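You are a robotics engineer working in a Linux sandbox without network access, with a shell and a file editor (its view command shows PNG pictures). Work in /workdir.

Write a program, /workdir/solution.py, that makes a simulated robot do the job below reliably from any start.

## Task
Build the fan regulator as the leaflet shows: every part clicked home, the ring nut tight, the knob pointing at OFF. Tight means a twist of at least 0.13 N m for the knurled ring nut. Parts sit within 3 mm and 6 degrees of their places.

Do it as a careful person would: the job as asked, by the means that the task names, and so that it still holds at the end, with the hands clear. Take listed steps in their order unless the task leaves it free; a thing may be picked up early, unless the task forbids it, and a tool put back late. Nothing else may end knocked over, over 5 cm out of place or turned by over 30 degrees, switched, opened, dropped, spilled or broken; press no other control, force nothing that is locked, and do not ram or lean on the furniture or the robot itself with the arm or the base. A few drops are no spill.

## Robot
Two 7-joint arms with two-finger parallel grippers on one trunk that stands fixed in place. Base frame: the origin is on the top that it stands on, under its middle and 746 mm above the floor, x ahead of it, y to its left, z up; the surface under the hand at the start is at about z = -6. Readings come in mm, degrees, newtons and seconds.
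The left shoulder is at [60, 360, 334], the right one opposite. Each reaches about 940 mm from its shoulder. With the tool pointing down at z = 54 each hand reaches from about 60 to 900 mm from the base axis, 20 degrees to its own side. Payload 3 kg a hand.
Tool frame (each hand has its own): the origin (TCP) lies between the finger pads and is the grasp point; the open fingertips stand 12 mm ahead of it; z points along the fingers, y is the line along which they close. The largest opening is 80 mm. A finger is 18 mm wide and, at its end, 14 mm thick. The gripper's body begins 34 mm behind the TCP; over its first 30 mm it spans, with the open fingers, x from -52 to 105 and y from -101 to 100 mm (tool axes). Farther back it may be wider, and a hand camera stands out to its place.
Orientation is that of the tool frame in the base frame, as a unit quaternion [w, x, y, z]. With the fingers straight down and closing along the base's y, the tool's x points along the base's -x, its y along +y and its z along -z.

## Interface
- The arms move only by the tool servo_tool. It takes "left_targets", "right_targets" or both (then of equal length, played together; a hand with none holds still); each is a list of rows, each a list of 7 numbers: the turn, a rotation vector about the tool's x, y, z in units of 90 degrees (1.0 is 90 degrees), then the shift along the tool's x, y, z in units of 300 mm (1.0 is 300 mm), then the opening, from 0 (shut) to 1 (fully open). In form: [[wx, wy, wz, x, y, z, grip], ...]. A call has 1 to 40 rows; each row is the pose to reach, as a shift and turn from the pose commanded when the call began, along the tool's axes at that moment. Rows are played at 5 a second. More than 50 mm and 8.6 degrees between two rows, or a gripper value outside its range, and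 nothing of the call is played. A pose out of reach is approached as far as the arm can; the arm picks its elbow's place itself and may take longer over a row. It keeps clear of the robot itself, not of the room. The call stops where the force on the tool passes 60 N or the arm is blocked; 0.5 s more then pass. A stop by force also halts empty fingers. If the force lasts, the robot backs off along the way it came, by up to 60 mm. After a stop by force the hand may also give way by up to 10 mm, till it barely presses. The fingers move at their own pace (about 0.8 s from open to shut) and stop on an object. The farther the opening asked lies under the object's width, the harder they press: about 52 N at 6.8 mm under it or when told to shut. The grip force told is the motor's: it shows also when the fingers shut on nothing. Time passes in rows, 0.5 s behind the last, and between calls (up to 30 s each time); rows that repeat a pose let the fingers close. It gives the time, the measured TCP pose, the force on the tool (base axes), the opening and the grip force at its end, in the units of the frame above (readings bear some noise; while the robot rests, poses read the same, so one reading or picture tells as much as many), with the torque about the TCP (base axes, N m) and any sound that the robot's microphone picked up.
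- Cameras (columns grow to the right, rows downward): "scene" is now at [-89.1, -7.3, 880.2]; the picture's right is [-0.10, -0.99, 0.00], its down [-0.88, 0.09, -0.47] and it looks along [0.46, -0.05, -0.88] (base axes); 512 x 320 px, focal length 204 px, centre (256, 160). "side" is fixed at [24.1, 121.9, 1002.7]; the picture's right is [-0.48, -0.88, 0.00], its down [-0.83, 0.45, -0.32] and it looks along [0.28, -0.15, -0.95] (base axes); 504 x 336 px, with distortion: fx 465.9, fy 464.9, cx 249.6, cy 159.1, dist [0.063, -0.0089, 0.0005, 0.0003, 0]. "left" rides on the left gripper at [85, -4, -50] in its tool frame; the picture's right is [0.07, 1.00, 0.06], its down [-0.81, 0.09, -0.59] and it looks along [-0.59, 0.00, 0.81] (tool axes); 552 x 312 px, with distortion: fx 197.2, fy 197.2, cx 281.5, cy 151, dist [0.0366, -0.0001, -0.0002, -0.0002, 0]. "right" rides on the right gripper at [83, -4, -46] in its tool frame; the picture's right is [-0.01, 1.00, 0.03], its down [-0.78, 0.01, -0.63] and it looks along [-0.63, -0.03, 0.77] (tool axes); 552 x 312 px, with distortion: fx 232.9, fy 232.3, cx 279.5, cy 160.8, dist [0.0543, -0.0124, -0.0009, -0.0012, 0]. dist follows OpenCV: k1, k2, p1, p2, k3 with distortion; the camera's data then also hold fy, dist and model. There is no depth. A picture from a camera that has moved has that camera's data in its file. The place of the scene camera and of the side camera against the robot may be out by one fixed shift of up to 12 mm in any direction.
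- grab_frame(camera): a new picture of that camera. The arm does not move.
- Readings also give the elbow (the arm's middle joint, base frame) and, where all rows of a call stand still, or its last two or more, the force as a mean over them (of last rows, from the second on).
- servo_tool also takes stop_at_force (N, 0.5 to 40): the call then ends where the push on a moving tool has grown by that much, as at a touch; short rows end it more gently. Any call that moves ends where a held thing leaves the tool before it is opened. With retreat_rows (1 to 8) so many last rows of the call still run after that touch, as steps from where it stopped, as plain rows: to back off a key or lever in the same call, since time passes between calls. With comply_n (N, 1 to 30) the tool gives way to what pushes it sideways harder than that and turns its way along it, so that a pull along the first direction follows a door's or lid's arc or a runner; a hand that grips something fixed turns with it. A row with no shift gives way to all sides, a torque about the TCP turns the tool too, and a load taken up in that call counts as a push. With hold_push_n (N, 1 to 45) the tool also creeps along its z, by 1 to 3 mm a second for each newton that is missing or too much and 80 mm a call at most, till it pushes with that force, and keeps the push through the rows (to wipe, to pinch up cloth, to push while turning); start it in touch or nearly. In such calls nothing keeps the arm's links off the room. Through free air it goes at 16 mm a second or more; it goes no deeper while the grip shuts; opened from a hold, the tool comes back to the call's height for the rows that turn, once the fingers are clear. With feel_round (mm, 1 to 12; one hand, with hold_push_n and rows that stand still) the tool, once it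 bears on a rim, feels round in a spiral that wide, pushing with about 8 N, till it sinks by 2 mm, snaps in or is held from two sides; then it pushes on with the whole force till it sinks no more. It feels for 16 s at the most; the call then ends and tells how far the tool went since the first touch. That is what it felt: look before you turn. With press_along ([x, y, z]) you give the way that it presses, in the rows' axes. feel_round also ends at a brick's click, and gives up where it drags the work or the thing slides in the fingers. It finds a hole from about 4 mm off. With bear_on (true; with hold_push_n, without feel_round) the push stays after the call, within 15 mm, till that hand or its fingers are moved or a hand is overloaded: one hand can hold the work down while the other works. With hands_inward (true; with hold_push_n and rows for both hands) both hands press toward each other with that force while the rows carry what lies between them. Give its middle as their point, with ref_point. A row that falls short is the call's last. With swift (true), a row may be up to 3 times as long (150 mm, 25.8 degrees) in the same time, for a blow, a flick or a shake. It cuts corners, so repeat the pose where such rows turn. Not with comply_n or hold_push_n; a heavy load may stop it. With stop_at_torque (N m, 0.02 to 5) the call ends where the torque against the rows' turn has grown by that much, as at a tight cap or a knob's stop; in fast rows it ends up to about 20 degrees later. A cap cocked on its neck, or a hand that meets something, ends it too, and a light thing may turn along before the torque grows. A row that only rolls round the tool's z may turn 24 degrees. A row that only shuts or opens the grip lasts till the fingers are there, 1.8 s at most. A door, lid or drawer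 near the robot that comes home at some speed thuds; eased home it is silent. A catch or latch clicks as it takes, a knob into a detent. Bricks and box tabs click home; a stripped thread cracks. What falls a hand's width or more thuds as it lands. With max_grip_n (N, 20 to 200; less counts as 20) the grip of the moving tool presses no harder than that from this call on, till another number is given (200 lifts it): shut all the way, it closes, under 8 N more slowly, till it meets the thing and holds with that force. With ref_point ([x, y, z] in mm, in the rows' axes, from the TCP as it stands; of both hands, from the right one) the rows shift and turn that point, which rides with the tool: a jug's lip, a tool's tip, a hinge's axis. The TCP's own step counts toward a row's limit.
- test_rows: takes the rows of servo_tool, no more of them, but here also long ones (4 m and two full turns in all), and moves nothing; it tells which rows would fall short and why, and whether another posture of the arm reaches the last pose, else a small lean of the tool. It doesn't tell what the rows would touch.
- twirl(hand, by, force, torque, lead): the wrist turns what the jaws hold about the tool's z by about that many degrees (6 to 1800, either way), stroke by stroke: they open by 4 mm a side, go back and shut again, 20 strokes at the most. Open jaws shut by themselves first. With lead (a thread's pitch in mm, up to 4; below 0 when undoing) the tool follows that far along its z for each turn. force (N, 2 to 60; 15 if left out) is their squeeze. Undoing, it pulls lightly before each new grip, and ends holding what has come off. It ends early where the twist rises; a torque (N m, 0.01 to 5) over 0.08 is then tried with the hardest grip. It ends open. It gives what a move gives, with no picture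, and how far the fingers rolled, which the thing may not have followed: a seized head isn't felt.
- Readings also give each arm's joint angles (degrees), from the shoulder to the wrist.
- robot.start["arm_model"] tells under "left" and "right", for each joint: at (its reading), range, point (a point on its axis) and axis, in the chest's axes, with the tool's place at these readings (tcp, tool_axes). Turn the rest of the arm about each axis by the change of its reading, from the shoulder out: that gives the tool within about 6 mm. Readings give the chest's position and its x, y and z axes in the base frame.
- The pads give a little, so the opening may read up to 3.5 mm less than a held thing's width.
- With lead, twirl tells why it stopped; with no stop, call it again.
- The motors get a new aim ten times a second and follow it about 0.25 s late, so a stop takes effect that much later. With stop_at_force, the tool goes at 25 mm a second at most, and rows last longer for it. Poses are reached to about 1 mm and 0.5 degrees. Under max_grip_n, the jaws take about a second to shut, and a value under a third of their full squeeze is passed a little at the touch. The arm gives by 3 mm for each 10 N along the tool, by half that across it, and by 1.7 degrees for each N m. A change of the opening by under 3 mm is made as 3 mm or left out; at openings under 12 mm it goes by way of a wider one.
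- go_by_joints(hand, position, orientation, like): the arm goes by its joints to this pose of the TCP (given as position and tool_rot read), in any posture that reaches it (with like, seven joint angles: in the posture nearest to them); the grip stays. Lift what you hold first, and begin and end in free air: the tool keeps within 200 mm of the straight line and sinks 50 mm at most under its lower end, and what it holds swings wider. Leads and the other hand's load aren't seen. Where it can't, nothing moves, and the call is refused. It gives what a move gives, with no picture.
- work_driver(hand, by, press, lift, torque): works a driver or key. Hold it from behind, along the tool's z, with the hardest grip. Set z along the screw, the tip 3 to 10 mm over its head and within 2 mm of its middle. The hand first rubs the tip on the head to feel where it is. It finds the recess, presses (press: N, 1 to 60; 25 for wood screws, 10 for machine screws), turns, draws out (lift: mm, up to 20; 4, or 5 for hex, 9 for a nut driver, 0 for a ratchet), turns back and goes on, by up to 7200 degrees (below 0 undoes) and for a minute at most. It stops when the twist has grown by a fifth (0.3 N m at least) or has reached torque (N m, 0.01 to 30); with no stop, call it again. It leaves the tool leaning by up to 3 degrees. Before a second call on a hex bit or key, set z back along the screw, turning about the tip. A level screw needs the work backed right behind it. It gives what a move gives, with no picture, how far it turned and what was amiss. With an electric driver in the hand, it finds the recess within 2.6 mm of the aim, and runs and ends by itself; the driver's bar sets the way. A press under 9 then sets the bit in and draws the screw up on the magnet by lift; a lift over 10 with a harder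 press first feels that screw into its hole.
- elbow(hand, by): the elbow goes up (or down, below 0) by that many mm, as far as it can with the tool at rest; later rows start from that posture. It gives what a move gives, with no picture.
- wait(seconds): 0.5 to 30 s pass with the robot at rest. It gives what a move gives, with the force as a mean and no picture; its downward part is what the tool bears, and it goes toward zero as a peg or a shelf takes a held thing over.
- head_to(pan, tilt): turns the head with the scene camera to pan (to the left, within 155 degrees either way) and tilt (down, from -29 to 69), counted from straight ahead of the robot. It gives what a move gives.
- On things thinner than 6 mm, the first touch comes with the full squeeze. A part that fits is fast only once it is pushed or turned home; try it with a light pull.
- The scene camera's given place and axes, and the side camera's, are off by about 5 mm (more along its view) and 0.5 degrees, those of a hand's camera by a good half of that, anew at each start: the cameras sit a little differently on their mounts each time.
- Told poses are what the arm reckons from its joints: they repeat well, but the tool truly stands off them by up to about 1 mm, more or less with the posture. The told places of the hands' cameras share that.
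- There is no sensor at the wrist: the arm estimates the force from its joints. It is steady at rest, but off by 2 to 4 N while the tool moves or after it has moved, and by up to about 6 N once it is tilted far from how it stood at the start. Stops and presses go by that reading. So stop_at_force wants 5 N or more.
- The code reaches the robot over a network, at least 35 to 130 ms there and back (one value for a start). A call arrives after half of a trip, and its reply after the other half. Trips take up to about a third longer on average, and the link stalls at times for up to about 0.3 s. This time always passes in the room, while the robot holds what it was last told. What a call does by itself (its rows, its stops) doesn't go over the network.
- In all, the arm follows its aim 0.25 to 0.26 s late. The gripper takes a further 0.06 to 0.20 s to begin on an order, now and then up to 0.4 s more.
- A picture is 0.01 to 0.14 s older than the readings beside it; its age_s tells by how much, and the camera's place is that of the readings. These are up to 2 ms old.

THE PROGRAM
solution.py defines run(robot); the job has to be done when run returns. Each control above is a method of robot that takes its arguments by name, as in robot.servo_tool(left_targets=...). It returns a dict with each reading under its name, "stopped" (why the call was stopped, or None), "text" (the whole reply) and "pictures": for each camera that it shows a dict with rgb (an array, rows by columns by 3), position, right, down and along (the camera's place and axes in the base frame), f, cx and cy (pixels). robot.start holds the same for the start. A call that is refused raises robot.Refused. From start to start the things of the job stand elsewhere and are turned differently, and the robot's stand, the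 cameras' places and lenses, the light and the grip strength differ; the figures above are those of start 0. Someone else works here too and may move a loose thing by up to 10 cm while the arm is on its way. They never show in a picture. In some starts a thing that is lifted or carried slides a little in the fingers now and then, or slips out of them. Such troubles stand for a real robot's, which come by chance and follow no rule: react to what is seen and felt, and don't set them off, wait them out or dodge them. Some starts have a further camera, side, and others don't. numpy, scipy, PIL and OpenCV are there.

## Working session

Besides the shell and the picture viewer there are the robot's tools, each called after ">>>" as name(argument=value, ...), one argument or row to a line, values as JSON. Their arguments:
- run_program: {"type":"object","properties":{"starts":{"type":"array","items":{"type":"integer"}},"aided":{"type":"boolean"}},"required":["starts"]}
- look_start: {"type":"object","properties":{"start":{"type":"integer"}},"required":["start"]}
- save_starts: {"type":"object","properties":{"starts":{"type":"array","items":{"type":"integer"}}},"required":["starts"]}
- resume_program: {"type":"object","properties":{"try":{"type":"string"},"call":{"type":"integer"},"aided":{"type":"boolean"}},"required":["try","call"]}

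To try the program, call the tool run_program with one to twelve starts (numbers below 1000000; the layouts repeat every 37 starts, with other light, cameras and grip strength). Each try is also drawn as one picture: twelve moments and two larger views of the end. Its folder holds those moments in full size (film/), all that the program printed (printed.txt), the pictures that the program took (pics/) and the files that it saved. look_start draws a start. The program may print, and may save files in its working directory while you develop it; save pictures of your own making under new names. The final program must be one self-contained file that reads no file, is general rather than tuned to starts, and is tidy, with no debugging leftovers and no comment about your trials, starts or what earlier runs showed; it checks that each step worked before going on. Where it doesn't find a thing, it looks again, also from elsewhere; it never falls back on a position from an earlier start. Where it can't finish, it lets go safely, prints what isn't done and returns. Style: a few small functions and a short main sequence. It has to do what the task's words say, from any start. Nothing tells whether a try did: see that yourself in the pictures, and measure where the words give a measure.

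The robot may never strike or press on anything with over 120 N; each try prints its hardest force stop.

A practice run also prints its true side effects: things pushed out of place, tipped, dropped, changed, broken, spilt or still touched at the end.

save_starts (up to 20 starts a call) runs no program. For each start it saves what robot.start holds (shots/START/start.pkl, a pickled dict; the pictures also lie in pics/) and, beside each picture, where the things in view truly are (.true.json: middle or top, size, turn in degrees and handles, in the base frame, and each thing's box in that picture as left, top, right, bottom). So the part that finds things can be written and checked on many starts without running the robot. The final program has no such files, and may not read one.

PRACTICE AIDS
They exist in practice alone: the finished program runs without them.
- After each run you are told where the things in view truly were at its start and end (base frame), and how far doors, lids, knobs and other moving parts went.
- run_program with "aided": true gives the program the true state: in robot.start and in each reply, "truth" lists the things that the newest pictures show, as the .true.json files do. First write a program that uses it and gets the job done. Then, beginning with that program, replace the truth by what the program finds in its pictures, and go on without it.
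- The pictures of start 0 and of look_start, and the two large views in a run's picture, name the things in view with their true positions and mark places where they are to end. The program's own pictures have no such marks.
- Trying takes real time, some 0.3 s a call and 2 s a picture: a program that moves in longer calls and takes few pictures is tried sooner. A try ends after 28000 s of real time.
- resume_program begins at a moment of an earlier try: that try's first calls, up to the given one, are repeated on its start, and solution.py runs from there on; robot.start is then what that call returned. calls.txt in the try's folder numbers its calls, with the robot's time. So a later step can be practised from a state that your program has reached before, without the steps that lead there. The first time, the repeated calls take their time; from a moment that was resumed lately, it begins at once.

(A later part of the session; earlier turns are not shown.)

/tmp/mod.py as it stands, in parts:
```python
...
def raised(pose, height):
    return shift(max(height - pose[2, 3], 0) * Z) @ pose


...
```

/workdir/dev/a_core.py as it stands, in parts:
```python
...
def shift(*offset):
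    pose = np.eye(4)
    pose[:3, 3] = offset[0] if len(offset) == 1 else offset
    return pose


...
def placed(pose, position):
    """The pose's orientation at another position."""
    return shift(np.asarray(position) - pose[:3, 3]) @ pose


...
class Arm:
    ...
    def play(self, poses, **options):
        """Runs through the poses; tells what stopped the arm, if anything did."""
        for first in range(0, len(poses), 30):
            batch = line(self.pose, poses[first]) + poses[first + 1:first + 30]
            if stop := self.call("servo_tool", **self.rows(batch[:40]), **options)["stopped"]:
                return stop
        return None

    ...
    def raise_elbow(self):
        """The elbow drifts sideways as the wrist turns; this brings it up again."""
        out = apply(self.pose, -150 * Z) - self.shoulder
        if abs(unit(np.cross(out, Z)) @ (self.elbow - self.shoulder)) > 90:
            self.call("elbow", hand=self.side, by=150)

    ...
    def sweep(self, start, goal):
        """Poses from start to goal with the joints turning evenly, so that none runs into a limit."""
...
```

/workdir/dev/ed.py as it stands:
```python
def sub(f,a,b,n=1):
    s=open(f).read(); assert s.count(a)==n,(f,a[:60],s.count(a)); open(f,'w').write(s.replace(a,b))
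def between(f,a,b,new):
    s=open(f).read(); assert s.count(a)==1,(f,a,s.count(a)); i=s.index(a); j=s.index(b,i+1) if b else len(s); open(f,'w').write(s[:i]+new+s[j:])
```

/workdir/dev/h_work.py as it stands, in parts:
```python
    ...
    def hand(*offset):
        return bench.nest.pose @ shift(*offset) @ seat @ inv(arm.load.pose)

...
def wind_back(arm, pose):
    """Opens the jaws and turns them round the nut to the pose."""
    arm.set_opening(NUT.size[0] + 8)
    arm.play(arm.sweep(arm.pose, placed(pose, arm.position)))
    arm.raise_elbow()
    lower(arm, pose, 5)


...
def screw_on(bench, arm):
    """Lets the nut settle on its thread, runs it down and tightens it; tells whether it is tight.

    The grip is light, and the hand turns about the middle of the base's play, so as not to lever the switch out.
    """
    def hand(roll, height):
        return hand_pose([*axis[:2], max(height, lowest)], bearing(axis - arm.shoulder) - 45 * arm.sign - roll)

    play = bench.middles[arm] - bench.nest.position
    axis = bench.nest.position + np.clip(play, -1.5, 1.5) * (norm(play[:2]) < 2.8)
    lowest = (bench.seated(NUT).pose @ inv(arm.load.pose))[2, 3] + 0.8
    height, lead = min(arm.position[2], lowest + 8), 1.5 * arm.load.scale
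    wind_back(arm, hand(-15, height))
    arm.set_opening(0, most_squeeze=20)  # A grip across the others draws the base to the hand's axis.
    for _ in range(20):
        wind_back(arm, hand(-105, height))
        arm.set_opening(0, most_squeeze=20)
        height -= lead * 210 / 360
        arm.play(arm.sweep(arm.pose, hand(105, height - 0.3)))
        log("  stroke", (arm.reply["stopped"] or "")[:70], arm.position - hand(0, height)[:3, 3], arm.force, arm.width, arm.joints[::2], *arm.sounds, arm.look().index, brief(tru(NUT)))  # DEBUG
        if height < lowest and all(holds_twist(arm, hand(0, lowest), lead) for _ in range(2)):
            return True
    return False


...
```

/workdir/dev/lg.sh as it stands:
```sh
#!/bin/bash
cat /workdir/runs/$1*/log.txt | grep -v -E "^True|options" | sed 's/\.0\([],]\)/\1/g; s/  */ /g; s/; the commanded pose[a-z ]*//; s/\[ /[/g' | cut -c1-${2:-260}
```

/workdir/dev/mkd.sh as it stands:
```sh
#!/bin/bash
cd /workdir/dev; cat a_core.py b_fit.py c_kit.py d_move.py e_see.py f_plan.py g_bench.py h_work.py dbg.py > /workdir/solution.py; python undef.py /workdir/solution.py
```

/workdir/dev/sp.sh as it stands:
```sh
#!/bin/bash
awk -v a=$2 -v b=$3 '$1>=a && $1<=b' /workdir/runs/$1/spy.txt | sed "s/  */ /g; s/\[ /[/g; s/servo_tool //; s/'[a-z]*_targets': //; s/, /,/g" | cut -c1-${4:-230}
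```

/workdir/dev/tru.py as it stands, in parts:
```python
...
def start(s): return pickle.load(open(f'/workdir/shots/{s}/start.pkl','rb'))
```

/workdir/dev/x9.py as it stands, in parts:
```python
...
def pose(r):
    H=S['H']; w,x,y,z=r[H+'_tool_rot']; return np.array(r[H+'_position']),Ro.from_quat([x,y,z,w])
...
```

>>> resume_program(
  try="056_start1017",
  call=110,
)

```text
start 1017: the program ran to its end; ended at 519 s after 190 calls; force stops 0; side effects: none; picture: runs/059_start1017/film.png
truly, at the start (base frame, mm): dial plate middle [372.0, -157.0, 22.0], turned 165.0 degrees; circuit board middle [458.0, 314.0, 23.0], turned 89.0 degrees; rotary switch middle [397.0, 345.0, 21.0], turned -51.0 degrees; large capacitor middle [513.0, 368.0, 14.0], turned 147.0 degrees; medium capacitor middle [338.0, 163.0, 13.0], turned 75.0 degrees; small capacitor middle [461.0, 80.0, 12.0], turned -108.0 degrees; ceramic resistor middle [228.0, -71.0, 13.0], turned -3.0 degrees; terminal block middle [306.0, 184.0, 13.0], turned -137.0 degrees; regulator cover middle [368.0, -19.0, 25.0], turned 79.0 degrees; knurled ring nut middle [162.0, -205.0, 1.0], turned 96.0 degrees; regulator knob middle [222.0, -26.0, 17.0], turned 42.0 degrees; fan regulator leaflet middle [618.0, 58.0, 130.0], turned -100.0 degrees; regulator base middle [380.0, 122.0, 18.0], turned -102.0 degrees; regulator kit board middle [371.0, 124.0, 8.0], turned -102.0 degrees; yellow link lead middle [413.0, 610.0, -1.0]
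truly, at the end (base frame, mm): dial plate middle [372.0, -157.0, 22.0], turned 165.0 degrees; circuit board middle [381.0, 121.0, 23.0], turned -102.0 degrees; rotary switch middle [397.0, 345.0, 21.0], turned -51.0 degrees; large capacitor middle [513.0, 368.0, 14.0], turned 148.0 degrees; medium capacitor middle [279.0, 90.0, 13.0], turned 73.0 degrees; small capacitor middle [461.0, 80.0, 12.0], turned -108.0 degrees; ceramic resistor middle [228.0, -71.0, 13.0], turned -3.0 degrees; terminal block middle [306.0, 184.0, 13.0], turned -137.0 degrees; regulator cover middle [368.0, -19.0, 25.0], turned 79.0 degrees; knurled ring nut middle [162.0, -205.0, 1.0], turned 96.0 degrees; regulator knob middle [222.0, -26.0, 17.0], turned 42.0 degrees
Stopped: test ends. Not fitted: rotary switch, small capacitor, medium capacitor, large capacitor, terminal block, ceramic resistor, cover, dial plate, ring nut, knob
```

```bash
cd /workdir/dev && ./lg.sh 059_start1017 200 | grep -vE " short |ELBOW| stock "
```

```text
mat q0.58 [382.86 124.45 13.5 ] leaflet q0.35 [634.22 53.68 173.94] {}
calibrated left 10 q0.62 [380.56 122.07 8.85] 0.956 [1.02 -0.15 3.3 ] {}
calibrated right 10 q0.59 [380.48 122. 8.49] 0.953 [1.27 0.04 1.26] {}
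leaflet [633.37 49.47 168.96]
circuit board t332 call 84
 locate ['r20', 'r22'] q0.77 a0.81 @[428.4 194.1 17.3] tilt 13
 untwist right [60. -17. -35. 69. -11. 124. 21.] UNWIND ODD [18.4 -2. -7.8 48. -0.5 133.9 10. ]
 DRAG left [43.47 11.65 0. ] [0.93 -0.12 -9.3 ] [-1.1 0.6 1.3] 23
 dragged [43.73 12.18 -10.3 ] [-2. 1. 1.7] 24 None
 locate ['l25', 'l27'] q0.73 a0.70 @[437.6 196.1 15.7] tilt 11
 picked left tilt 11->-0 cost -1.5 w 45.1/45.9 t431 call 132
 locate ['l28', 'l30'] q0.90 a0.88 @[288.5 -112.1 11.4] tilt 0
 picked left tilt 0->-0 cost -7.8 FINAL w 44.8/45.9 t476 call 159
 load 31 q0.81/0.81 [0.18 0.14 0.47] [-0.1 -0.4 0.1] @[380.4 121.9 64. ] tilt 0
 host 1 q0.58/0.58 [0.1 0. ] [0.2]
 touch [0.4 0.6 1. ] [-1.5 1. 1.8] 32 @[380.6 122.1 23.2] tilt 0
 press 33.8/7 33.8/7 32.8/14 snap
 inspect 33 q0.91/0.91 [0.2 -0.5 -0.1] [0. 0.1 0.1] snap @[380.8 121.6 23.1] tilt 0
 host 3 q0.91/0.91 [0.2 -0.5] [0.1]
 FITTED seated
rotary switch t509 call 184
 untwist left [-11. -13. 16. 69. 4. 123. 6.] UNWIND ODD [1.7 -2.3 7.5 48.5 0.6 133.6 9.5]
real 253 cpu 31 pics 36
```

```bash
cd /workdir/dev && for s in 1026 1033 6; do echo "=== $s"; cat ../runs/056_start$s/log.txt | sed -n '/^ring nut/,/^knob/p' | grep -vE " short |ELBOW| stock " | sed 's/\.0\([],]\)/\1/g; s/  */ /g; s/\[ /[/g' | cut -c1-150; done
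```

```text
=== 1026
ring nut t1657 call 1035
 locate ['r162', 'r164'] q0.90 a0.94 @[277.7 -124.1 11.1] tilt 0
 picked right tilt 0->0 cost -7.5 FINAL w 19.0/22.1 t1682 call 1052
 load 165 q0.60/0.59 [-0.01 -0.01 -0.71] [-0. 0.1 -0. ] @[355.6 163. 82.4] tilt 0
 host 1 q0.94/0.94 [-0.2 -0.3] [-0.]
 touch [0.5 0.3 12.7] [-0.7 -0.7 0.1] 166 @[355.2 162.9 50.9] tilt 0
 stroke [0.74 -0.13 -0.07] [0. -2.4 2.7] 19.6 [95.4 -34.9 35.7 37.1] pop 167 None
 stroke [-0.16 -0.23 -0.25] [-1.3 -1. 0.3] 20.7 [94.9 -34.3 34.8 37.5] pop snap 168 None
 stroke [-0.16 -0.33 0.37] [-1.1 -0.7 2.6] 19.6 [95.1 -34.5 35.4 37.3] pop snap pop 169 None
 stroke [-0.06 0.17 0.19] [0.3 -0.9 -0.4] 20.7 [95.4 -34.9 35.7 37.2] pop snap pop snap 170 None
 stroke [-0.16 -0.13 0.01] [-1.3 -0.9 2. ] 19.6 [94.2 -33.7 35.2 37.1] pop snap pop snap 171 None
 stroke [0.04 0.07 -0.37] [-0.4 -0.9 -0.7] 20.9 [95. -34.5 36. 36.9] pop snap pop snap 172 None
 stroke [-0.36 0.17 0.85] [-0.1 0.2 0.8] 19.6 [94.6 -34. 35.6 36.5] pop snap pop snap 173 None
 stroke [0.54 -0.23 0.07] [0.3 -2.4 2.7] 20.7 [94.9 -34.3 36. 36.5] pop snap pop snap 174 None
 stroke [0.34 -0.03 -0.21] [-1. -0.9 -0.9] 21.1 [94. -33.4 35.3 37. ] pop snap pop snap 175 None
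 stroke [0.04 0.17 0.61] [-1.3 0.8 -1.3] 20.5 [94.2 -33.7 35.3 37. ] pop snap pop snap pop 176 None
 twirl 22.0 t rose to the torque asked for [0.34 0.07 0.31] [-0.8 0.2 -0.6] -17.8 pop snap pop snap pop snap 177 None
 twirl 22.0 t rose to the torque asked for [0.44 0.07 -0.79] [-0.4 -1.1 -1.1] -15.3 pop snap pop snap pop snap 178 None
 host 3 q0.83/0.83 [-0.6 -1.1] [-0.7]
 inspect 179 q0.62/0.62 [-0.1 -0. 0.7] [-0.1 0.3 -1.4] pop snap pop snap pop snap @[354.6 161.8 51.6] tilt 0
 FINGERTIPS rotary switch
 press 81.1/3 80.9/46 80.8/53 NO CLICK
 FINGERTIPS dial plate
 press 60.3/5 60.2/16 60.2/22 NO CLICK
 FITTED seated
knob t1983 call 1213
=== 1033
ring nut t1176 call 765
 untwist right [68. -18. -39. 68. -14. 125. 23.] 
 locate ['l133', 'l135'] q0.91 a0.92 @[246.8 -178. 14.4] tilt 0
 picked left tilt 0->0 cost -7.5 FINAL w 19.4/21.9 t1215 call 785
 load 136 q0.78/0.78 [-0. 0.01 -0.59] [0. 0. 0.] @[369.5 103.4 86.3] tilt 0
 host 1 q0.97/0.97 [0. -0.1] [0.1]
 touch [0.5 -0.9 13.1] [0.5 -1.4 2.5] 137 @[369.4 103.3 54.2] tilt 0
 stroke [0.66 -0.39 0.12] [-0.7 0.8 4. ] 20.4 [23. 14.4 -10.8 -142.6] 138 None
 stroke [0.16 -0.39 0.14] [1.3 -2.6 -1.5] 20.6 [23.8 13.6 -10.6 -142.2] pop 139 None
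 stroke [0.26 0.31 -0.05] [-0.9 -1.5 1.8] 19.4 [24.5 12.9 -10.7 -142.1] pop snap 140 None
 stroke [-0.04 -0.09 -0.03] [1.4 0.1 0.7] 20.5 [23.3 14. -10.9 -142.1] pop snap pop 141 None
 stroke [-0.34 -0.09 0.08] [0. 0.2 1. ] 20.5 [22.4 14.8 -11.5 -141.5] pop snap pop snap 142 None
 stroke [-0.04 0.11 0.09] [0.4 -1. 0.7] 19.4 [22.6 14.4 -12.3 -141. ] pop snap pop snap pop 143 None
 stroke [0.26 -0.29 0.21] [-0.1 -1.4 4.8] 20.5 [23.8 13.4 -12.2 -141.2] pop snap pop snap pop snap 144 None
 stroke [0.16 -0.29 -0.28] [1.3 0.4 1.1] 20.5 [20.2 16.3 -15. -139. ] pop snap pop snap pop snap 145 None
 stroke [0.06 -0.29 0.03] [-0.4 -0.4 1.6] 19.4 [19.9 16.6 -14.9 -139.1] pop snap pop snap pop snap 146 None
 stroke [0.06 -0.19 1.01] [1.6 -0.9 0.8] 20.6 [22.2 14.5 -13.9 -139.3] pop snap pop snap pop snap pop 147 None
 twirl 2.0 t rose to the torque asked for [-0.14 0.01 0.31] [1.7 -0.5 0.1] -3.0 pop snap pop snap pop snap pop 148 None
 twirl 8.0 t rose to the torque asked for [-0.24 -0.39 0.41] [1.4 -0.9 0.8] -0.3 pop snap pop snap pop snap pop 149 None
 host 3 q0.91/0.91 [0.1 -1.2] [0.3]
 inspect 150 q0.62/0.62 [-0.3 0.1 2.3] [-0.7 0.2 0.3] pop snap pop snap pop snap pop @[369.3 102.1 56.5] tilt 1
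 FINGERTIPS rotary switch
 press snap
 FINGERTIPS dial plate
 press 63.2/7 63.1/16 63.1/21 NO CLICK
 FITTED seated
knob t1484 call 923
=== 6
ring nut t1137 call 736
 untwist right [51. -15. -29. 69. -8. 124. 18.] 
 locate ['l120', 'l122'] q0.72 a0.93 @[176.9 -98.3 -2.4] tilt 0
 picked left tilt 1->0 cost -3.5 w 20.6/22.1 t1183 call 757
 untwist left [47. -14. -26. 69. -7. 124. 17.] 
 locate ['r123', 'r125'] q0.83 a0.93 @[328.9 34.2 8.7] tilt 0
 picked right tilt 0->0 cost -7.5 FINAL w 19.8/22.1 t1248 call 792
 load 126 q0.47/0.47 [-0.01 0.02 -0.54] [-0. 0.1 0. ] @[310.3 183.3 81.6] tilt 0
 host 1 q0.93/0.93 [-0.2 -0.4] [-0.1]
 touch [-0.5 0.1 13.4] [-1.3 0.6 0.5] 127 @[309.4 182.9 48.6] tilt 0
 stroke [0.69 -0.16 -0.18] [-0.3 1.5 1.3] 21.1 [92.1 -26.3 27. 42. ] pop 128 None
 stroke [0.29 0.34 0.14] [-0.7 0.9 0.4] 20.0 [93. -27.3 28.2 41.4] pop snap 129 None
 stroke [0.49 0.04 0.56] [2.6 2.2 3.5] 20.4 [92.9 -27.1 27.9 42.1] pop snap 130 None
 stroke [0.39 0.04 -0.32] [-0.9 0.2 3.3] 21.0 [93.1 -27.4 28.7 40.8] pop snap 131 None
 stroke [0.59 0.14 0.1 ] [-0.5 1. 4.2] 19.8 [92.7 -26.9 28.3 41.3] pop snap 132 None
 stroke [0.19 0.24 -0.59] [-0.7 1.1 0.5] 20.7 [91.7 -25.9 27.4 41.7] pop snap 133 None
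 stroke [0.19 0.14 0.13] [-1.8 1.1 3.2] 21.0 [93. -27.2 28.8 41.5] pop snap 134 None
 stroke [-0.21 -0.46 -0.05] [0.5 1.5 0.1] 19.8 [93.1 -27.2 28.6 41. ] pop snap 135 None
 stroke [-0.11 0.24 0.27] [-1.5 0.6 2.6] 20.8 [92.2 -26.3 28. 41.6] pop snap 136 None
 stroke [0.59 -0.16 -0.2 ] [-1.9 1.4 0.8] 21.0 [92.9 -27. 28.8 40.9] pop snap 137 None
 twirl 80.0 [0.19 -0.06 -0.5 ] [-1.6 1.5 -0.9] -11.1 pop snap 138 None
 stroke [-0.01 -0.06 0.3 ] [1.4 2.4 1. ] 20.1 [80.5 -14.6 15.5 49.5] pop snap 139 None
 twirl 8.0 t rose to the torque asked for [0.39 0.74 -0.2 ] [0.2 0.5 0.8] 1.2 pop snap 140 None
 twirl 19.0 t rose to the torque asked for [0.39 0.34 0.1 ] [-0.7 1.1 0.4] 2.3 pop snap 141 None
 host 3 q0.83/0.83 [-0.4 -1. ] [-0.4]
 inspect 142 q0.57/0.57 [-0.2 -0. 1. ] [-0.1 0.1 2.5] pop snap @[308.8 181.9 49.7] tilt 0
 FINGERTIPS rotary switch
 press 78.5/7 78.4/48 78.4/54 NO CLICK
 FINGERTIPS dial plate
 press 58.0/6 57.9/17 57.9/22 NO CLICK
 FITTED seated
knob t1568 call 970
```

```bash
cd /workdir/runs && for d in 055_* 056_*; do a=$(sed -n '/^rotary switch/,/^small cap/p' $d/log.txt | grep -E "  press|  touch" | tail -2 | sed 's/  */ /g; s/@.*//' | tr '\n' ' '); b=$(sed -n '/^ring nut/,/^knob/p' $d/log.txt | grep inspect | grep -o pop | wc -l); echo "$d pops=$b $a"; done
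```

```text
055_start1016 pops=0  touch [ 0.2 -0.1 1.2] [-1.2 -0.6 1.4] 43   press 38.5/5 37.8/43 37.0/47 snap 
055_start1017 pops=1  touch [-0. 0.1 -0.6] [ 1. -1.4 1.8] snap 35   press snap 
055_start1018 pops=0  touch [-0.2 0.1 0.9] [ 1.1 -0.3 -2. ] 35   press 43.3/3 43.1/33 42.2/41 snap 
055_start1019 pops=0 
055_start1020 pops=0  touch [-0.7 0.5 1.1] [1.5 0.3 1.7] 35   press 46.6/6 46.4/18 45.5/22 snap 
055_start1021 pops=0  touch [0.3 0.5 1.8] [ 0. -0.7 -0.1] 35   press 48.2/4 47.9/12 47.1/18 snap 
055_start1022 pops=0  touch [0.1 0.6 0.8] [-0.1 0.5 1. ] 49   press 41.5/6 41.0/31 40.1/38 snap 
055_start1023 pops=0  touch [ 0.1 -0.2 -0.1] [-1.5 -0.5 1.2] snap 35   press snap 
055_start1024 pops=0  touch [0.5 0.3 2.1] [-0.8 2. -1.6] snap 51   press 46.5/3 46.5/3 snap 
055_start1025 pops=0  touch [ 0.1 -0.4 0.3] [ 1.1 0.7 -0.3] snap 35   press 47.3/2 47.3/2 snap 
055_start1026 pops=2  touch [-0.7 -0.1 1.1] [-1.7 0.2 2. ] 35   press 40.4/5 40.4/5 snap 
055_start1027 pops=0  touch [-0.2 0.1 0.4] [-0.3 0.2 0.9] 35   press 43.2/5 42.8/27 42.2/33 snap 
056_start1017 pops=0 
056_start1019 pops=0  touch [0.3 0.5 1.1] [-1.3 0.4 0.8] 35   press 47.3/5 46.9/46 45.8/49 snap 
056_start1026 pops=3  touch [-0.3 0.3 -0.1] [-2.1 0.4 -0.3] snap 52   press snap 
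056_start1028 pops=0  touch [0.4 0. 0.4] [-0.3 -2.4 -0.9] 35   press 43.2/5 43.0/13 42.2/17 snap 
056_start1029 pops=0  touch [-0.4 0.1 1.6] [-0.1 0.8 0.5] 38   press 41.1/6 40.8/13 40.0/18 snap 
056_start1030 pops=0  touch [0. 0.1 0.7] [ 1. -0.3 -2.5] snap 35   press snap 
056_start1031 pops=0  touch [-0.1 0.1 1.3] [-1.4 0.4 0.6] 35   press 42.5/7 42.3/37 42.0/45 snap 
056_start1032 pops=0  touch [0.5 0.1 0.7] [-1.4 1.7 1.4] 35   press 40.6/4 40.3/12 39.5/16 snap 
056_start1033 pops=4  touch [-0.3 0.2 -0.2] [ 0.1 -0.8 0.9] snap 35   press snap 
056_start1034 pops=0  touch [-0.3 -0.4 2.2] [-0.7 0. -0.4] 39   press 43.0/5 43.0/5 42.1/12 snap 
056_start1035 pops=0  touch [0.2 0.3 0.8] [-1.8 -0.7 4.1] 35   press 41.5/8 41.1/39 40.2/45 snap 
056_start6 pops=1  touch [ 0.3 -0.1 -0.2] [-0.9 0.5 -0.9] snap 34   press snap 
```

```bash
cd /workdir/dev && ./sp.sh 056_start1026 1060 1095 200; echo; ./sp.sh 056_start1033 800 830 200
```

```text
1060 t1692 r {1,'max_grip_n': 200} [355.9,162.9,73.7] [-0.8,-0.5,-0.2] [0.0,-0.03,0.09] 31.9 0.0 [84,35,-24,115,24,35,-16] 
1061 t1694 r {8} [355.5,162.6,74.0] [-0.6,-0.4,-0.7] [0.07,0.03,-0.15] 31.9 0.1 [74,32,-13,116,12,33,-68] 
1062 t1694 r {1,'stop_at_force': 8} [354.6,162.1,69.5] [-0.8,-0.4,-1.3] [-0.11,-0.14,-0.01] 31.9 0.1 [73,33,-12,116,12,33,-69] 
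1063 t1696 r {1,'max_grip_n': 20} [354.8,162.2,69.7] [-1.0,-0.5,-1.0] [-0.12,-0.12,0.0] 20.7 16.2 [73,33,-12,116,12,33,-69] 
1064 t1697 r {1,'max_grip_n': 200} [354.8,162.2,69.6] [-0.8,-0.3,-1.2] [-0.11,-0.13,0.01] 31.7 0.1 [73,33,-12,116,12,33,-69] 
1065 t1700 r {12} [354.3,162.2,70.0] [-0.5,-1.0,0.2] [0.08,0.07,-0.13] 31.7 0.1 [56,32,5,116,-5,32,-146] 
1066 t1701 r {1,'stop_at_force': 8} [354.6,162.2,70.0] [-0.9,-0.8,0.4] [0.17,0.0,-0.06] 31.7 0.0 [55,32,5,116,-5,33,-147] 
1067 t1702 r {1} [354.7,161.8,69.5] [-1.0,-0.8,0.4] [0.05,-0.03,-0.03] 31.7 0.1 [55,32,5,116,-5,32,-147] 
1068 t1704 r {1,'max_grip_n': 20} [353.6,161.7,69.7] [-1.2,-0.8,0.7] [0.0,-0.04,-0.01] 20.7 16.9 [55,32,5,116,-5,32,-147] 
1069 t1710 r {29} [355.0,161.7,68.8] [0.0,-2.4,2.7] [0.02,0.06,-0.15] 19.6 15.5 [95,39,-35,114,36,38,37] {'heard': 'pop'}
1071 t1711 r {1,'max_grip_n': 200} [354.9,161.6,68.7] [-0.6,-0.5,-1.1] [0.09,0.08,-0.13] 31.5 0.1 [95,39,-35,114,36,38,37] {'heard': 'snap'}
1072 t1718 r {29} [354.8,161.6,67.9] [-0.4,0.2,-0.1] [-0.05,0.1,-0.16] 31.5 0.0 [55,32,5,116,-5,32,-147] 
1073 t1718 r {1,'stop_at_force': 8} [354.2,162.6,69.0] [-0.9,0.2,-0.1] [-0.01,-0.01,-0.17] 31.5 0.0 [56,32,5,116,-5,32,-146] 
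1074 t1719 r {1} [354.7,161.4,68.8] [-1.0,0.2,-0.2] [0.03,0.09,-0.17] 31.5 0.1 [55,32,5,116,-5,32,-147] 
1075 t1720 r {1} [354.1,162.3,68.9] [-1.1,-0.5,0.1] [0.07,-0.02,-0.15] 31.5 0.1 [55,32,5,115,-5,33,-146] 
1076 t1721 r {1} [353.8,161.8,68.7] [-0.6,-0.5,0.1] [0.12,0.12,-0.03] 31.5 0.1 [55,32,5,116,-5,32,-147] 
1077 t1723 r {1,'max_grip_n': 20} [353.9,161.8,68.6] [-0.7,-0.4,0.2] [0.12,0.11,-0.02] 20.7 16.8 [55,32,5,116,-5,32,-147] 
1078 t1729 r {29} [354.1,161.6,67.8] [-1.3,-1.0,0.3] [0.06,-0.05,-0.1] 20.7 16.4 [95,39,-34,114,35,38,38] 
1080 t1730 r {1,'max_grip_n': 200} [354.1,161.6,67.8] [-1.0,-0.7,0.2] [0.09,-0.04,-0.09] 31.7 0.2 [95,39,-34,114,35,38,38] 
1081 t1736 r {29} [354.3,161.6,68.4] [-1.3,-0.9,0.7] [0.21,-0.06,-0.08] 31.7 0.0 [55,32,5,116,-6,32,-146] 
1082 t1737 r {1,'stop_at_force': 8} [353.6,161.8,67.4] [-1.2,-1.4,0.4] [0.29,0.07,0.06] 31.7 0.0 [55,32,6,116,-5,32,-146] 
1083 t1738 r {1} [354.2,161.5,68.1] [-1.0,-1.3,0.2] [0.25,0.06,0.04] 31.7 0.0 [55,32,6,116,-5,32,-146] 
1084 t1740 r {1,'max_grip_n': 20} [354.6,161.8,69.0] [-1.5,-1.5,0.0] [0.18,-0.01,-0.08] 20.7 17.0 [55,32,6,116,-5,32,-146] 
1085 t1746 r {29} [354.1,161.5,67.6] [-1.1,-0.7,2.6] [-0.05,-0.09,-0.15] 19.6 16.4 [95,39,-34,114,35,38,37] {'heard': 'pop'}
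1087 t1747 r {1,'max_grip_n': 200} [354.3,161.5,66.4] [-0.9,0.1,-0.3] [-0.06,-0.02,-0.09] 31.5 0.1 [95,39,-34,114,35,37,37] {'heard': 'snap'}
1088 t1754 r {29} [354.6,161.8,66.5] [-1.9,-0.3,0.1] [0.12,-0.01,-0.34] 31.5 0.1 [55,33,5,116,-5,32,-146] 
1089 t1754 r {1,'stop_at_force': 8} [354.0,162.3,67.0] [-1.9,-0.1,0.0] [0.07,-0.21,-0.26] 31.5 0.1 [55,32,6,116,-5,32,-147] 
1090 t1755 r {1} [354.1,162.1,66.7] [-1.6,-0.3,-0.1] [0.08,-0.16,-0.28] 31.5 0.0 [55,33,6,116,-5,32,-147] 
1091 t1756 r {1} [354.2,161.1,67.3] [-2.0,-0.6,-0.5] [0.03,-0.16,-0.32] 31.5 0.1 [55,32,6,116,-5,32,-147] 
1092 t1757 r {1} [354.3,162.1,67.5] [-2.0,-0.6,-0.5] [-0.01,-0.16,-0.26] 31.5 0.1 [55,32,6,116,-5,32,-147] 
1093 t1758 r {1,'max_grip_n': 20} [354.5,161.7,67.3] [-2.3,-0.1,-0.6] [-0.06,-0.19,-0.06] 20.7 16.9 [55,32,6,116,-6,32,-146] 
1094 t1765 r {28} [354.2,162.0,66.6] [0.3,-0.9,-0.4] [0.1,0.0,-0.05] 20.7 16.9 [95,39,-35,114,36,38,37] 

800 t1232 l {1} [369.4,102.2,73.3] [-1.5,-0.1,-0.3] [0.27,-0.22,-0.13] 31.4 0.0 [47,10,-6,155,4,15,-33] 
801 t1233 l {1} [369.4,102.3,73.2] [-1.5,-0.2,-0.2] [0.28,-0.22,-0.14] 31.4 0.0 [47,10,-6,155,4,15,-33] 
802 t1233 l {1} [369.9,103.3,72.1] [-0.5,-0.9,1.4] [0.15,-0.21,-0.12] 31.4 0.1 [47,10,-6,155,4,15,-33] 
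803 t1234 l {1} [370.2,102.6,72.3] [-0.6,-1.4,0.6] [0.09,-0.18,-0.04] 31.4 0.1 [46,10,-6,155,5,14,-34] 
804 t1236 l {1,'max_grip_n': 20} [370.2,102.6,72.4] [-0.7,-1.4,0.9] [0.09,-0.18,-0.02] 20.4 18.3 [47,10,-6,155,5,14,-34] 
805 t1237 l {1,'max_grip_n': 200} [370.2,102.7,72.3] [-0.8,-1.6,0.0] [0.14,-0.23,-0.07] 31.4 0.1 [47,10,-6,155,5,14,-34] 
806 t1240 l {13} [369.7,103.0,72.3] [-0.2,0.4,-0.6] [-0.02,-0.16,-0.21] 31.4 0.0 [62,11,-20,155,14,15,50] 
807 t1241 l {1,'stop_at_force': 8} [369.7,101.9,73.3] [0.1,0.8,0.3] [-0.1,-0.17,-0.27] 31.4 0.1 [63,11,-20,155,14,16,50] 
808 t1242 l {1} [369.3,102.7,72.8] [0.3,0.1,0.6] [-0.03,-0.14,-0.24] 31.4 0.1 [62,11,-20,155,14,15,50] 
809 t1243 l {1,'max_grip_n': 20} [369.3,102.7,72.8] [0.5,-0.1,0.7] [-0.05,-0.15,-0.25] 20.4 18.2 [62,11,-20,155,14,15,50] 
810 t1250 l {29} [370.3,102.2,71.9] [-0.7,0.8,4.0] [0.07,-0.19,-0.09] 20.4 18.1 [23,11,14,155,-11,15,-143] 
812 t1250 l {1,'max_grip_n': 200} [370.0,102.7,70.9] [-0.2,0.8,-0.9] [0.16,-0.13,0.08] 31.4 0.0 [23,11,14,155,-11,15,-142] 
813 t1257 l {28} [370.1,102.3,70.8] [0.9,0.0,1.2] [0.18,-0.01,0.04] 31.4 0.1 [63,12,-20,155,16,15,48] 
814 t1257 l {1,'stop_at_force': 8} [370.0,103.0,71.9] [-0.4,0.2,0.8] [0.05,-0.17,-0.03] 31.4 0.1 [64,11,-21,155,15,15,50] 
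815 t1258 l {1} [369.2,103.0,72.2] [-0.4,0.8,0.4] [0.0,-0.18,0.01] 31.4 0.0 [64,11,-21,155,15,15,50] 
816 t1259 l {1} [369.6,102.7,72.0] [-1.0,-0.8,1.5] [0.21,-0.24,0.02] 31.4 0.0 [63,11,-20,155,16,15,48] 
817 t1260 l {1,'max_grip_n': 20} [369.5,102.3,71.6] [-0.3,-1.2,0.4] [0.16,-0.19,0.04] 20.6 18.9 [63,11,-20,155,16,15,48] 
818 t1267 l {28} [369.8,102.2,71.1] [1.3,-2.6,-1.5] [0.42,-0.03,0.01] 20.6 19.2 [24,11,14,155,-11,15,-142] {'heard': 'pop'}
820 t1268 l {1,'max_grip_n': 200} [369.8,102.2,71.0] [1.0,-2.4,-1.9] [0.42,-0.03,0.0] 31.6 0.0 [24,11,14,155,-11,15,-142] {'heard': 'snap'}
821 t1274 l {30} [370.0,103.0,71.0] [1.2,-1.6,1.1] [0.22,0.23,-0.06] 31.6 0.1 [58,11,-16,155,13,15,20] 
822 t1276 l {5} [369.5,102.2,70.7] [-0.9,-2.1,-0.8] [0.37,-0.21,-0.17] 31.6 0.0 [64,12,-21,155,16,15,49] 
823 t1277 l {1,'stop_at_force': 8} [369.5,102.1,70.6] [-0.9,-2.1,-0.4] [0.44,-0.27,-0.27] 31.6 0.0 [64,12,-21,155,16,15,48] 
824 t1277 l {1} [369.4,101.8,71.5] [0.4,-2.5,-1.2] [0.56,-0.04,-0.31] 31.6 0.1 [64,12,-21,155,16,15,49] 
825 t1278 l {1} [370.3,103.8,71.5] [0.5,-2.4,-1.1] [0.5,-0.05,-0.18] 31.6 0.0 [64,12,-21,155,16,15,49] 
826 t1279 l {1} [369.5,102.1,70.5] [0.2,-1.6,-1.1] [0.57,0.04,-0.13] 31.6 0.0 [64,12,-21,155,16,15,49] 
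827 t1280 l {1} [369.4,102.0,70.5] [-0.1,-1.2,-0.8] [0.42,-0.13,-0.06] 31.6 0.0 [64,12,-20,154,16,16,48] 
828 t1281 l {1,'max_grip_n': 20} [369.4,102.4,70.8] [-0.1,-2.0,0.5] [0.44,-0.17,0.14] 19.6 17.8 [64,12,-20,154,16,16,48] 
829 t1287 l {28} [369.9,102.9,70.1] [-0.9,-1.5,1.8] [0.36,-0.13,0.04] 19.4 17.3 [24,11,13,155,-11,14,-142] 
```

```bash
cd /workdir/dev && cat > e60.py <<'EOF'
from ed import *
sub('h_work.py','''    arm.play(arm.sweep(arm.pose, placed(pose, arm.position)))
    arm.raise_elbow()
''','''    start = raised(arm.pose, pose[2, 3])
    arm.play([start, *arm.sweep(start, placed(pose, start[:3, 3]))])
    arm.raise_elbow()
''')
sub('h_work.py','''        arm.play(arm.sweep(arm.pose, hand(105, height - 0.3)))
''','''        arm.play([shift(-2.8 * Z) @ pose for pose in [arm.pose, *arm.sweep(arm.pose, hand(105, height))]])
''')
sub('h_work.py','''    The grip is light, and the hand turns about the middle of the base's play, so as not to lever the switch out.
''','''    So as not to pull the switch out, the hand grips lightly, bears down and turns about the middle of the base's play.
''')
EOF
python e60.py && ./mkd.sh && grep -n "range(0, len(poses), 30)" -A4 a_core.py
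```

```text
unused __getattr__
unused os
203:        for first in range(0, len(poses), 30):
204-            batch = line(self.pose, poses[first]) + poses[first + 1:first + 30]
205-            if stop := self.call("servo_tool", **self.rows(batch[:40]), **options)["stopped"]:
206-                return stop
207-        return None
```

```bash
cd /workdir/dev && python - <<'EOF'
from ed import *
sub('a_core.py','range(0, len(poses), 30)','range(0, len(poses), 35)')
sub('a_core.py','first + 1:first + 30]','first + 1:first + 35]')
EOF
./mkd.sh
```

```text
unused __getattr__
unused os
```

>>> run_program(
  starts=[1017,1026,1033,6,1036,1037],
)

```text
start 1017: the program ran to its end; ended at 2099 s after 1248 calls; force stops 1, the hardest at 61 N; side effects: none; picture: runs/060_start1017/film.png
truly, at the start (base frame, mm): dial plate middle [372.0, -157.0, 22.0], turned 165.0 degrees; circuit board middle [458.0, 314.0, 23.0], turned 89.0 degrees; rotary switch middle [397.0, 345.0, 21.0], turned -51.0 degrees; large capacitor middle [513.0, 368.0, 14.0], turned 147.0 degrees; medium capacitor middle [338.0, 163.0, 13.0], turned 75.0 degrees; small capacitor middle [461.0, 80.0, 12.0], turned -108.0 degrees; ceramic resistor middle [228.0, -71.0, 13.0], turned -3.0 degrees; terminal block middle [306.0, 184.0, 13.0], turned -137.0 degrees; regulator cover middle [368.0, -19.0, 25.0], turned 79.0 degrees; knurled ring nut middle [162.0, -205.0, 1.0], turned 96.0 degrees; regulator knob middle [222.0, -26.0, 17.0], turned 42.0 degrees; fan regulator leaflet middle [618.0, 58.0, 130.0], turned -100.0 degrees; regulator base middle [380.0, 122.0, 18.0], turned -102.0 degrees; regulator kit board middle [371.0, 124.0, 8.0], turned -102.0 degrees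; yellow link lead middle [413.0, 610.0, -1.0]
truly, at the end (base frame, mm): dial plate middle [381.0, 122.0, 48.0], turned -101.0 degrees; circuit board middle [381.0, 122.0, 23.0], turned -102.0 degrees; rotary switch middle [381.0, 121.0, 47.0], turned 77.0 degrees; large capacitor middle [387.0, 147.0, 31.0], turned -102.0 degrees; medium capacitor middle [391.0, 164.0, 30.0], turned -103.0 degrees; small capacitor middle [376.0, 99.0, 29.0], turned 77.0 degrees; ceramic resistor middle [374.0, 88.0, 30.0], turned 78.0 degrees; terminal block middle [371.0, 75.0, 30.0], turned -102.0 degrees; regulator cover middle [381.0, 122.0, 33.0], turned -102.0 degrees; knurled ring nut middle [381.0, 121.0, 54.0], turned 8.0 degrees; regulator knob middle [381.0, 121.0, 68.0], turned -102.0 degrees
Looking again: the part slipped out.
Looking again: the part slipped out.

start 1026: the program ran to its end; ended at 1798 s after 1144 calls; force stops 1, the hardest at 63 N; side effects: none; picture: runs/060_start1026/film.png
truly, at the start (base frame, mm): dial plate middle [409.0, -103.0, 21.0], turned -158.0 degrees; circuit board middle [384.0, 363.0, 22.0], turned -85.0 degrees; rotary switch middle [264.0, 519.0, 9.0], turned 92.0 degrees; large capacitor middle [248.0, 417.0, 13.0], turned 7.0 degrees; medium capacitor middle [285.0, 380.0, 12.0], turned 160.0 degrees; small capacitor middle [329.0, 253.0, 11.0], turned 179.0 degrees; ceramic resistor middle [237.0, 2.0, 12.0], turned -155.0 degrees; terminal block middle [250.0, 167.0, 12.0], turned -47.0 degrees; regulator cover middle [374.0, -4.0, 24.0], turned 80.0 degrees; knurled ring nut middle [278.0, -124.0, 11.0], turned -154.0 degrees; regulator knob middle [193.0, 120.0, 5.0], turned -11.0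 degrees; fan regulator leaflet middle [599.0, 198.0, 129.0], turned -91.0 degrees; regulator base middle [354.0, 162.0, 17.0], turned -88.0 degrees; regulator kit board middle [345.0, 162.0, 8.0], turned -88.0 degrees; yellow link lead middle [267.0, 686.0, -2.0]; yellow link plug middle [177.0, 645.0, 1.0], turned 95.0 degrees
truly, at the end (base frame, mm): dial plate middle [355.0, 164.0, 46.0], turned -88.0 degrees; circuit board middle [355.0, 163.0, 22.0], turned -88.0 degrees; rotary switch middle [355.0, 163.0, 45.0], turned -89.0 degrees; large capacitor middle [354.0, 189.0, 30.0], turned -88.0 degrees; medium capacitor middle [354.0, 206.0, 29.0], turned -88.0 degrees; small capacitor middle [356.0, 141.0, 28.0], turned 92.0 degrees; ceramic resistor middle [357.0, 129.0, 29.0], turned 92.0 degrees; terminal block middle [357.0, 116.0, 29.0], turned -88.0 degrees; regulator cover middle [355.0, 163.0, 32.0], turned -88.0 degrees; knurled ring nut middle [355.0, 163.0, 52.0], turned -32.0 degrees; regulator knob middle [355.0, 163.0, 66.0], turned -88.0 degrees
Looking again: the part did not come up with the hand.

start 1033: the program ran to its end; ended at 1919 s after 1260 calls; force stops 0; side effects: none; picture: runs/060_start1033/film.png
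truly, at the start (base frame, mm): dial plate middle [402.0, -171.0, 24.0], turned -180.0 degrees; circuit board middle [419.0, 306.0, 25.0], turned -94.0 degrees; rotary switch middle [278.0, 149.0, 23.0], turned -62.0 degrees; large capacitor middle [454.0, 389.0, 16.0], turned -17.0 degrees; medium capacitor middle [337.0, 241.0, 15.0], turned -20.0 degrees; small capacitor middle [309.0, 342.0, 14.0], turned -118.0 degrees; ceramic resistor middle [201.0, 16.0, 4.0], turned -120.0 degrees; terminal block middle [445.0, -215.0, 15.0], turned -110.0 degrees; regulator cover middle [310.0, -97.0, 27.0], turned 165.0 degrees; knurled ring nut middle [247.0, -178.0, 14.0], turned 74.0 degrees; regulator knob middle [264.0, 57.0, 19.0], turned -174.0 degrees; fan regulator leaflet middle [613.0, 34.0, 132.0], turned -94.0 degrees; regulator base middle [370.0, 103.0, 20.0], turned -93.0 degrees; regulator kit board middle [360.0, 103.0, 11.0], turned -93.0 degrees; yellow link lead middle [395.0, 636.0, 1.0]
truly, at the end (base frame, mm): dial plate middle [369.0, 102.0, 49.0], turned -94.0 degrees; circuit board middle [370.0, 102.0, 25.0], turned -94.0 degrees; rotary switch middle [370.0, 102.0, 48.0], turned 85.0 degrees; large capacitor middle [372.0, 127.0, 33.0], turned -94.0 degrees; medium capacitor middle [373.0, 144.0, 32.0], turned 86.0 degrees; small capacitor middle [368.0, 80.0, 31.0], turned 84.0 degrees; ceramic resistor middle [368.0, 68.0, 31.0], turned -94.0 degrees; terminal block middle [367.0, 56.0, 31.0], turned 86.0 degrees; regulator cover middle [370.0, 102.0, 34.0], turned -94.0 degrees; knurled ring nut middle [370.0, 102.0, 55.0], turned 108.0 degrees; regulator knob middle [370.0, 102.0, 68.0], turned -93.0 degrees
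Looking again: the rotary switch is not where it seemed to be.
Looking again: the part slipped out.
Looking again: the part slipped out.
Looking again: the part slipped out.

start 6: the program ran to its end; ended at 1648 s after 1021 calls; force stops 1, the hardest at 62 N; side effects: none; picture: runs/060_start6/film.png
truly, at the start (base frame, mm): dial plate middle [362.0, -90.0, 19.0], turned -165.0 degrees; circuit board middle [347.0, 386.0, 20.0], turned -72.0 degrees; rotary switch middle [238.0, 340.0, 18.0], turned 46.0 degrees; large capacitor middle [351.0, 501.0, 11.0], turned 39.0 degrees; medium capacitor middle [373.0, 270.0, 10.0], turned 173.0 degrees; small capacitor middle [378.0, 303.0, 9.0], turned -112.0 degrees; ceramic resistor middle [192.0, 11.0, 10.0], turned 173.0 degrees; regulator cover middle [361.0, 60.0, 22.0], turned 4.0 degrees; knurled ring nut middle [177.0, -98.0, -2.0], turned -88.0 degrees; regulator knob middle [149.0, 36.0, 3.0], turned 165.0 degrees; fan regulator leaflet middle [557.0, 176.0, 127.0], turned -91.0 degrees; regulator base middle [309.0, 181.0, 15.0], turned -89.0 degrees
truly, at the end (base frame, mm): dial plate middle [311.0, 183.0, 44.0], turned -89.0 degrees; circuit board middle [310.0, 182.0, 20.0], turned -89.0 degrees; rotary switch middle [310.0, 183.0, 43.0], turned -89.0 degrees; large capacitor middle [310.0, 208.0, 28.0], turned -89.0 degrees; medium capacitor middle [309.0, 225.0, 27.0], turned -89.0 degrees; small capacitor middle [311.0, 160.0, 26.0], turned -89.0 degrees; ceramic resistor middle [311.0, 148.0, 26.0], turned -89.0 degrees; regulator cover middle [310.0, 182.0, 29.0], turned -89.0 degrees; knurled ring nut middle [310.0, 183.0, 50.0], turned 66.0 degrees;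 regulator knob middle [310.0, 183.0, 63.0], turned -86.0 degrees
Looking again: the small capacitor is not where it seemed to be.

start 1036: the program ran to its end; ended at 1586 s after 997 calls; force stops 0; side effects: none; picture: runs/060_start1036/film.png
truly, at the start (base frame, mm): dial plate middle [422.0, -267.0, 18.0], turned -12.0 degrees; circuit board middle [364.0, 197.0, 18.0], turned -101.0 degrees; rotary switch middle [226.0, 281.0, 17.0], turned -117.0 degrees; large capacitor middle [297.0, 293.0, 10.0], turned -107.0 degrees; medium capacitor middle [318.0, -99.0, 9.0], turned -39.0 degrees; small capacitor middle [481.0, -61.0, 0.0], turned -10.0 degrees; ceramic resistor middle [287.0, -17.0, 9.0], turned -24.0 degrees; terminal block middle [467.0, -367.0, -2.0], turned -140.0 degrees; regulator cover middle [380.0, -181.0, 21.0], turned 16.0 degrees; knurled ring nut middle [241.0, -378.0, -3.0], turned 78.0 degrees; regulator knob middle [268.0, -56.0, 13.0], turned -100.0 degrees; fan regulator leaflet middle [595.0, 94.0, 126.0], turned -84.0 degrees; regulator base middle [352.0, -7.0, 14.0], turned -84.0 degrees; regulator kit board middle [342.0, -8.0, 5.0], turned -84.0 degrees; yellow link lead middle [349.0, -523.0, -5.0]; yellow link plug middle [267.0, -540.0, -2.0], turned 115.0 degrees
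truly, at the end (base frame, mm): dial plate middle [352.0, -7.0, 43.0], turned -84.0 degrees; circuit board middle [352.0, -7.0, 19.0], turned -85.0 degrees; rotary switch middle [352.0, -7.0, 41.0], turned 95.0 degrees; large capacitor middle [350.0, 17.0, 27.0], turned -85.0 degrees; medium capacitor middle [349.0, 34.0, 26.0], turned -85.0 degrees; small capacitor middle [354.0, -29.0, 25.0], turned 95.0 degrees; ceramic resistor middle [356.0, -41.0, 25.0], turned 96.0 degrees; terminal block middle [357.0, -53.0, 25.0], turned -86.0 degrees; regulator cover middle [352.0, -7.0, 28.0], turned -85.0 degrees; knurled ring nut middle [352.0, -7.0, 48.0], turned -11.0 degrees; regulator knob middle [352.0, -7.0, 62.0], turned -86.0 degrees

start 1037: the program ran to its end; ended at 1895 s after 1184 calls; force stops 0; side effects: none; picture: runs/060_start1037/film.png
truly, at the start (base frame, mm): dial plate middle [440.0, -347.0, 22.0], turned -172.0 degrees; circuit board middle [367.0, 117.0, 23.0], turned -84.0 degrees; rotary switch middle [184.0, 208.0, 21.0], turned -165.0 degrees; large capacitor middle [230.0, 46.0, 15.0], turned -132.0 degrees; medium capacitor middle [364.0, 19.0, 14.0], turned -154.0 degrees; small capacitor middle [406.0, -34.0, 13.0], turned 18.0 degrees; ceramic resistor middle [243.0, -81.0, 13.0], turned -38.0 degrees; terminal block middle [246.0, -211.0, 14.0], turned -170.0 degrees; regulator cover middle [471.0, -205.0, 25.0], turned 74.0 degrees; knurled ring nut middle [301.0, -372.0, 12.0], turned 68.0 degrees; regulator knob middle [302.0, -244.0, 17.0], turned -66.0 degrees; fan regulator leaflet middle [612.0, -84.0, 130.0], turned -84.0 degrees; regulator base middle [358.0, -90.0, 18.0], turned -83.0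 degrees; regulator kit board middle [348.0, -91.0, 9.0], turned -83.0 degrees; yellow link plug middle [258.0, -578.0, 2.0], turned 79.0 degrees; yellow link lead middle [331.0, -615.0, 0.0]
truly, at the end (base frame, mm): dial plate middle [358.0, -90.0, 48.0], turned -82.0 degrees; circuit board middle [359.0, -90.0, 23.0], turned -83.0 degrees; rotary switch middle [359.0, -90.0, 46.0], turned 97.0 degrees; large capacitor middle [355.0, -65.0, 31.0], turned 97.0 degrees; medium capacitor middle [353.0, -48.0, 30.0], turned 97.0 degrees; small capacitor middle [361.0, -113.0, 29.0], turned -84.0 degrees; ceramic resistor middle [363.0, -124.0, 30.0], turned 97.0 degrees; terminal block middle [364.0, -137.0, 30.0], turned 97.0 degrees; regulator cover middle [359.0, -90.0, 33.0], turned -83.0 degrees; knurled ring nut middle [359.0, -90.0, 54.0], turned 119.0 degrees; regulator knob middle [359.0, -90.0, 67.0], turned -83.0 degrees
Looking again: the part did not come up with the hand.
Looking again: the part slipped out.
```

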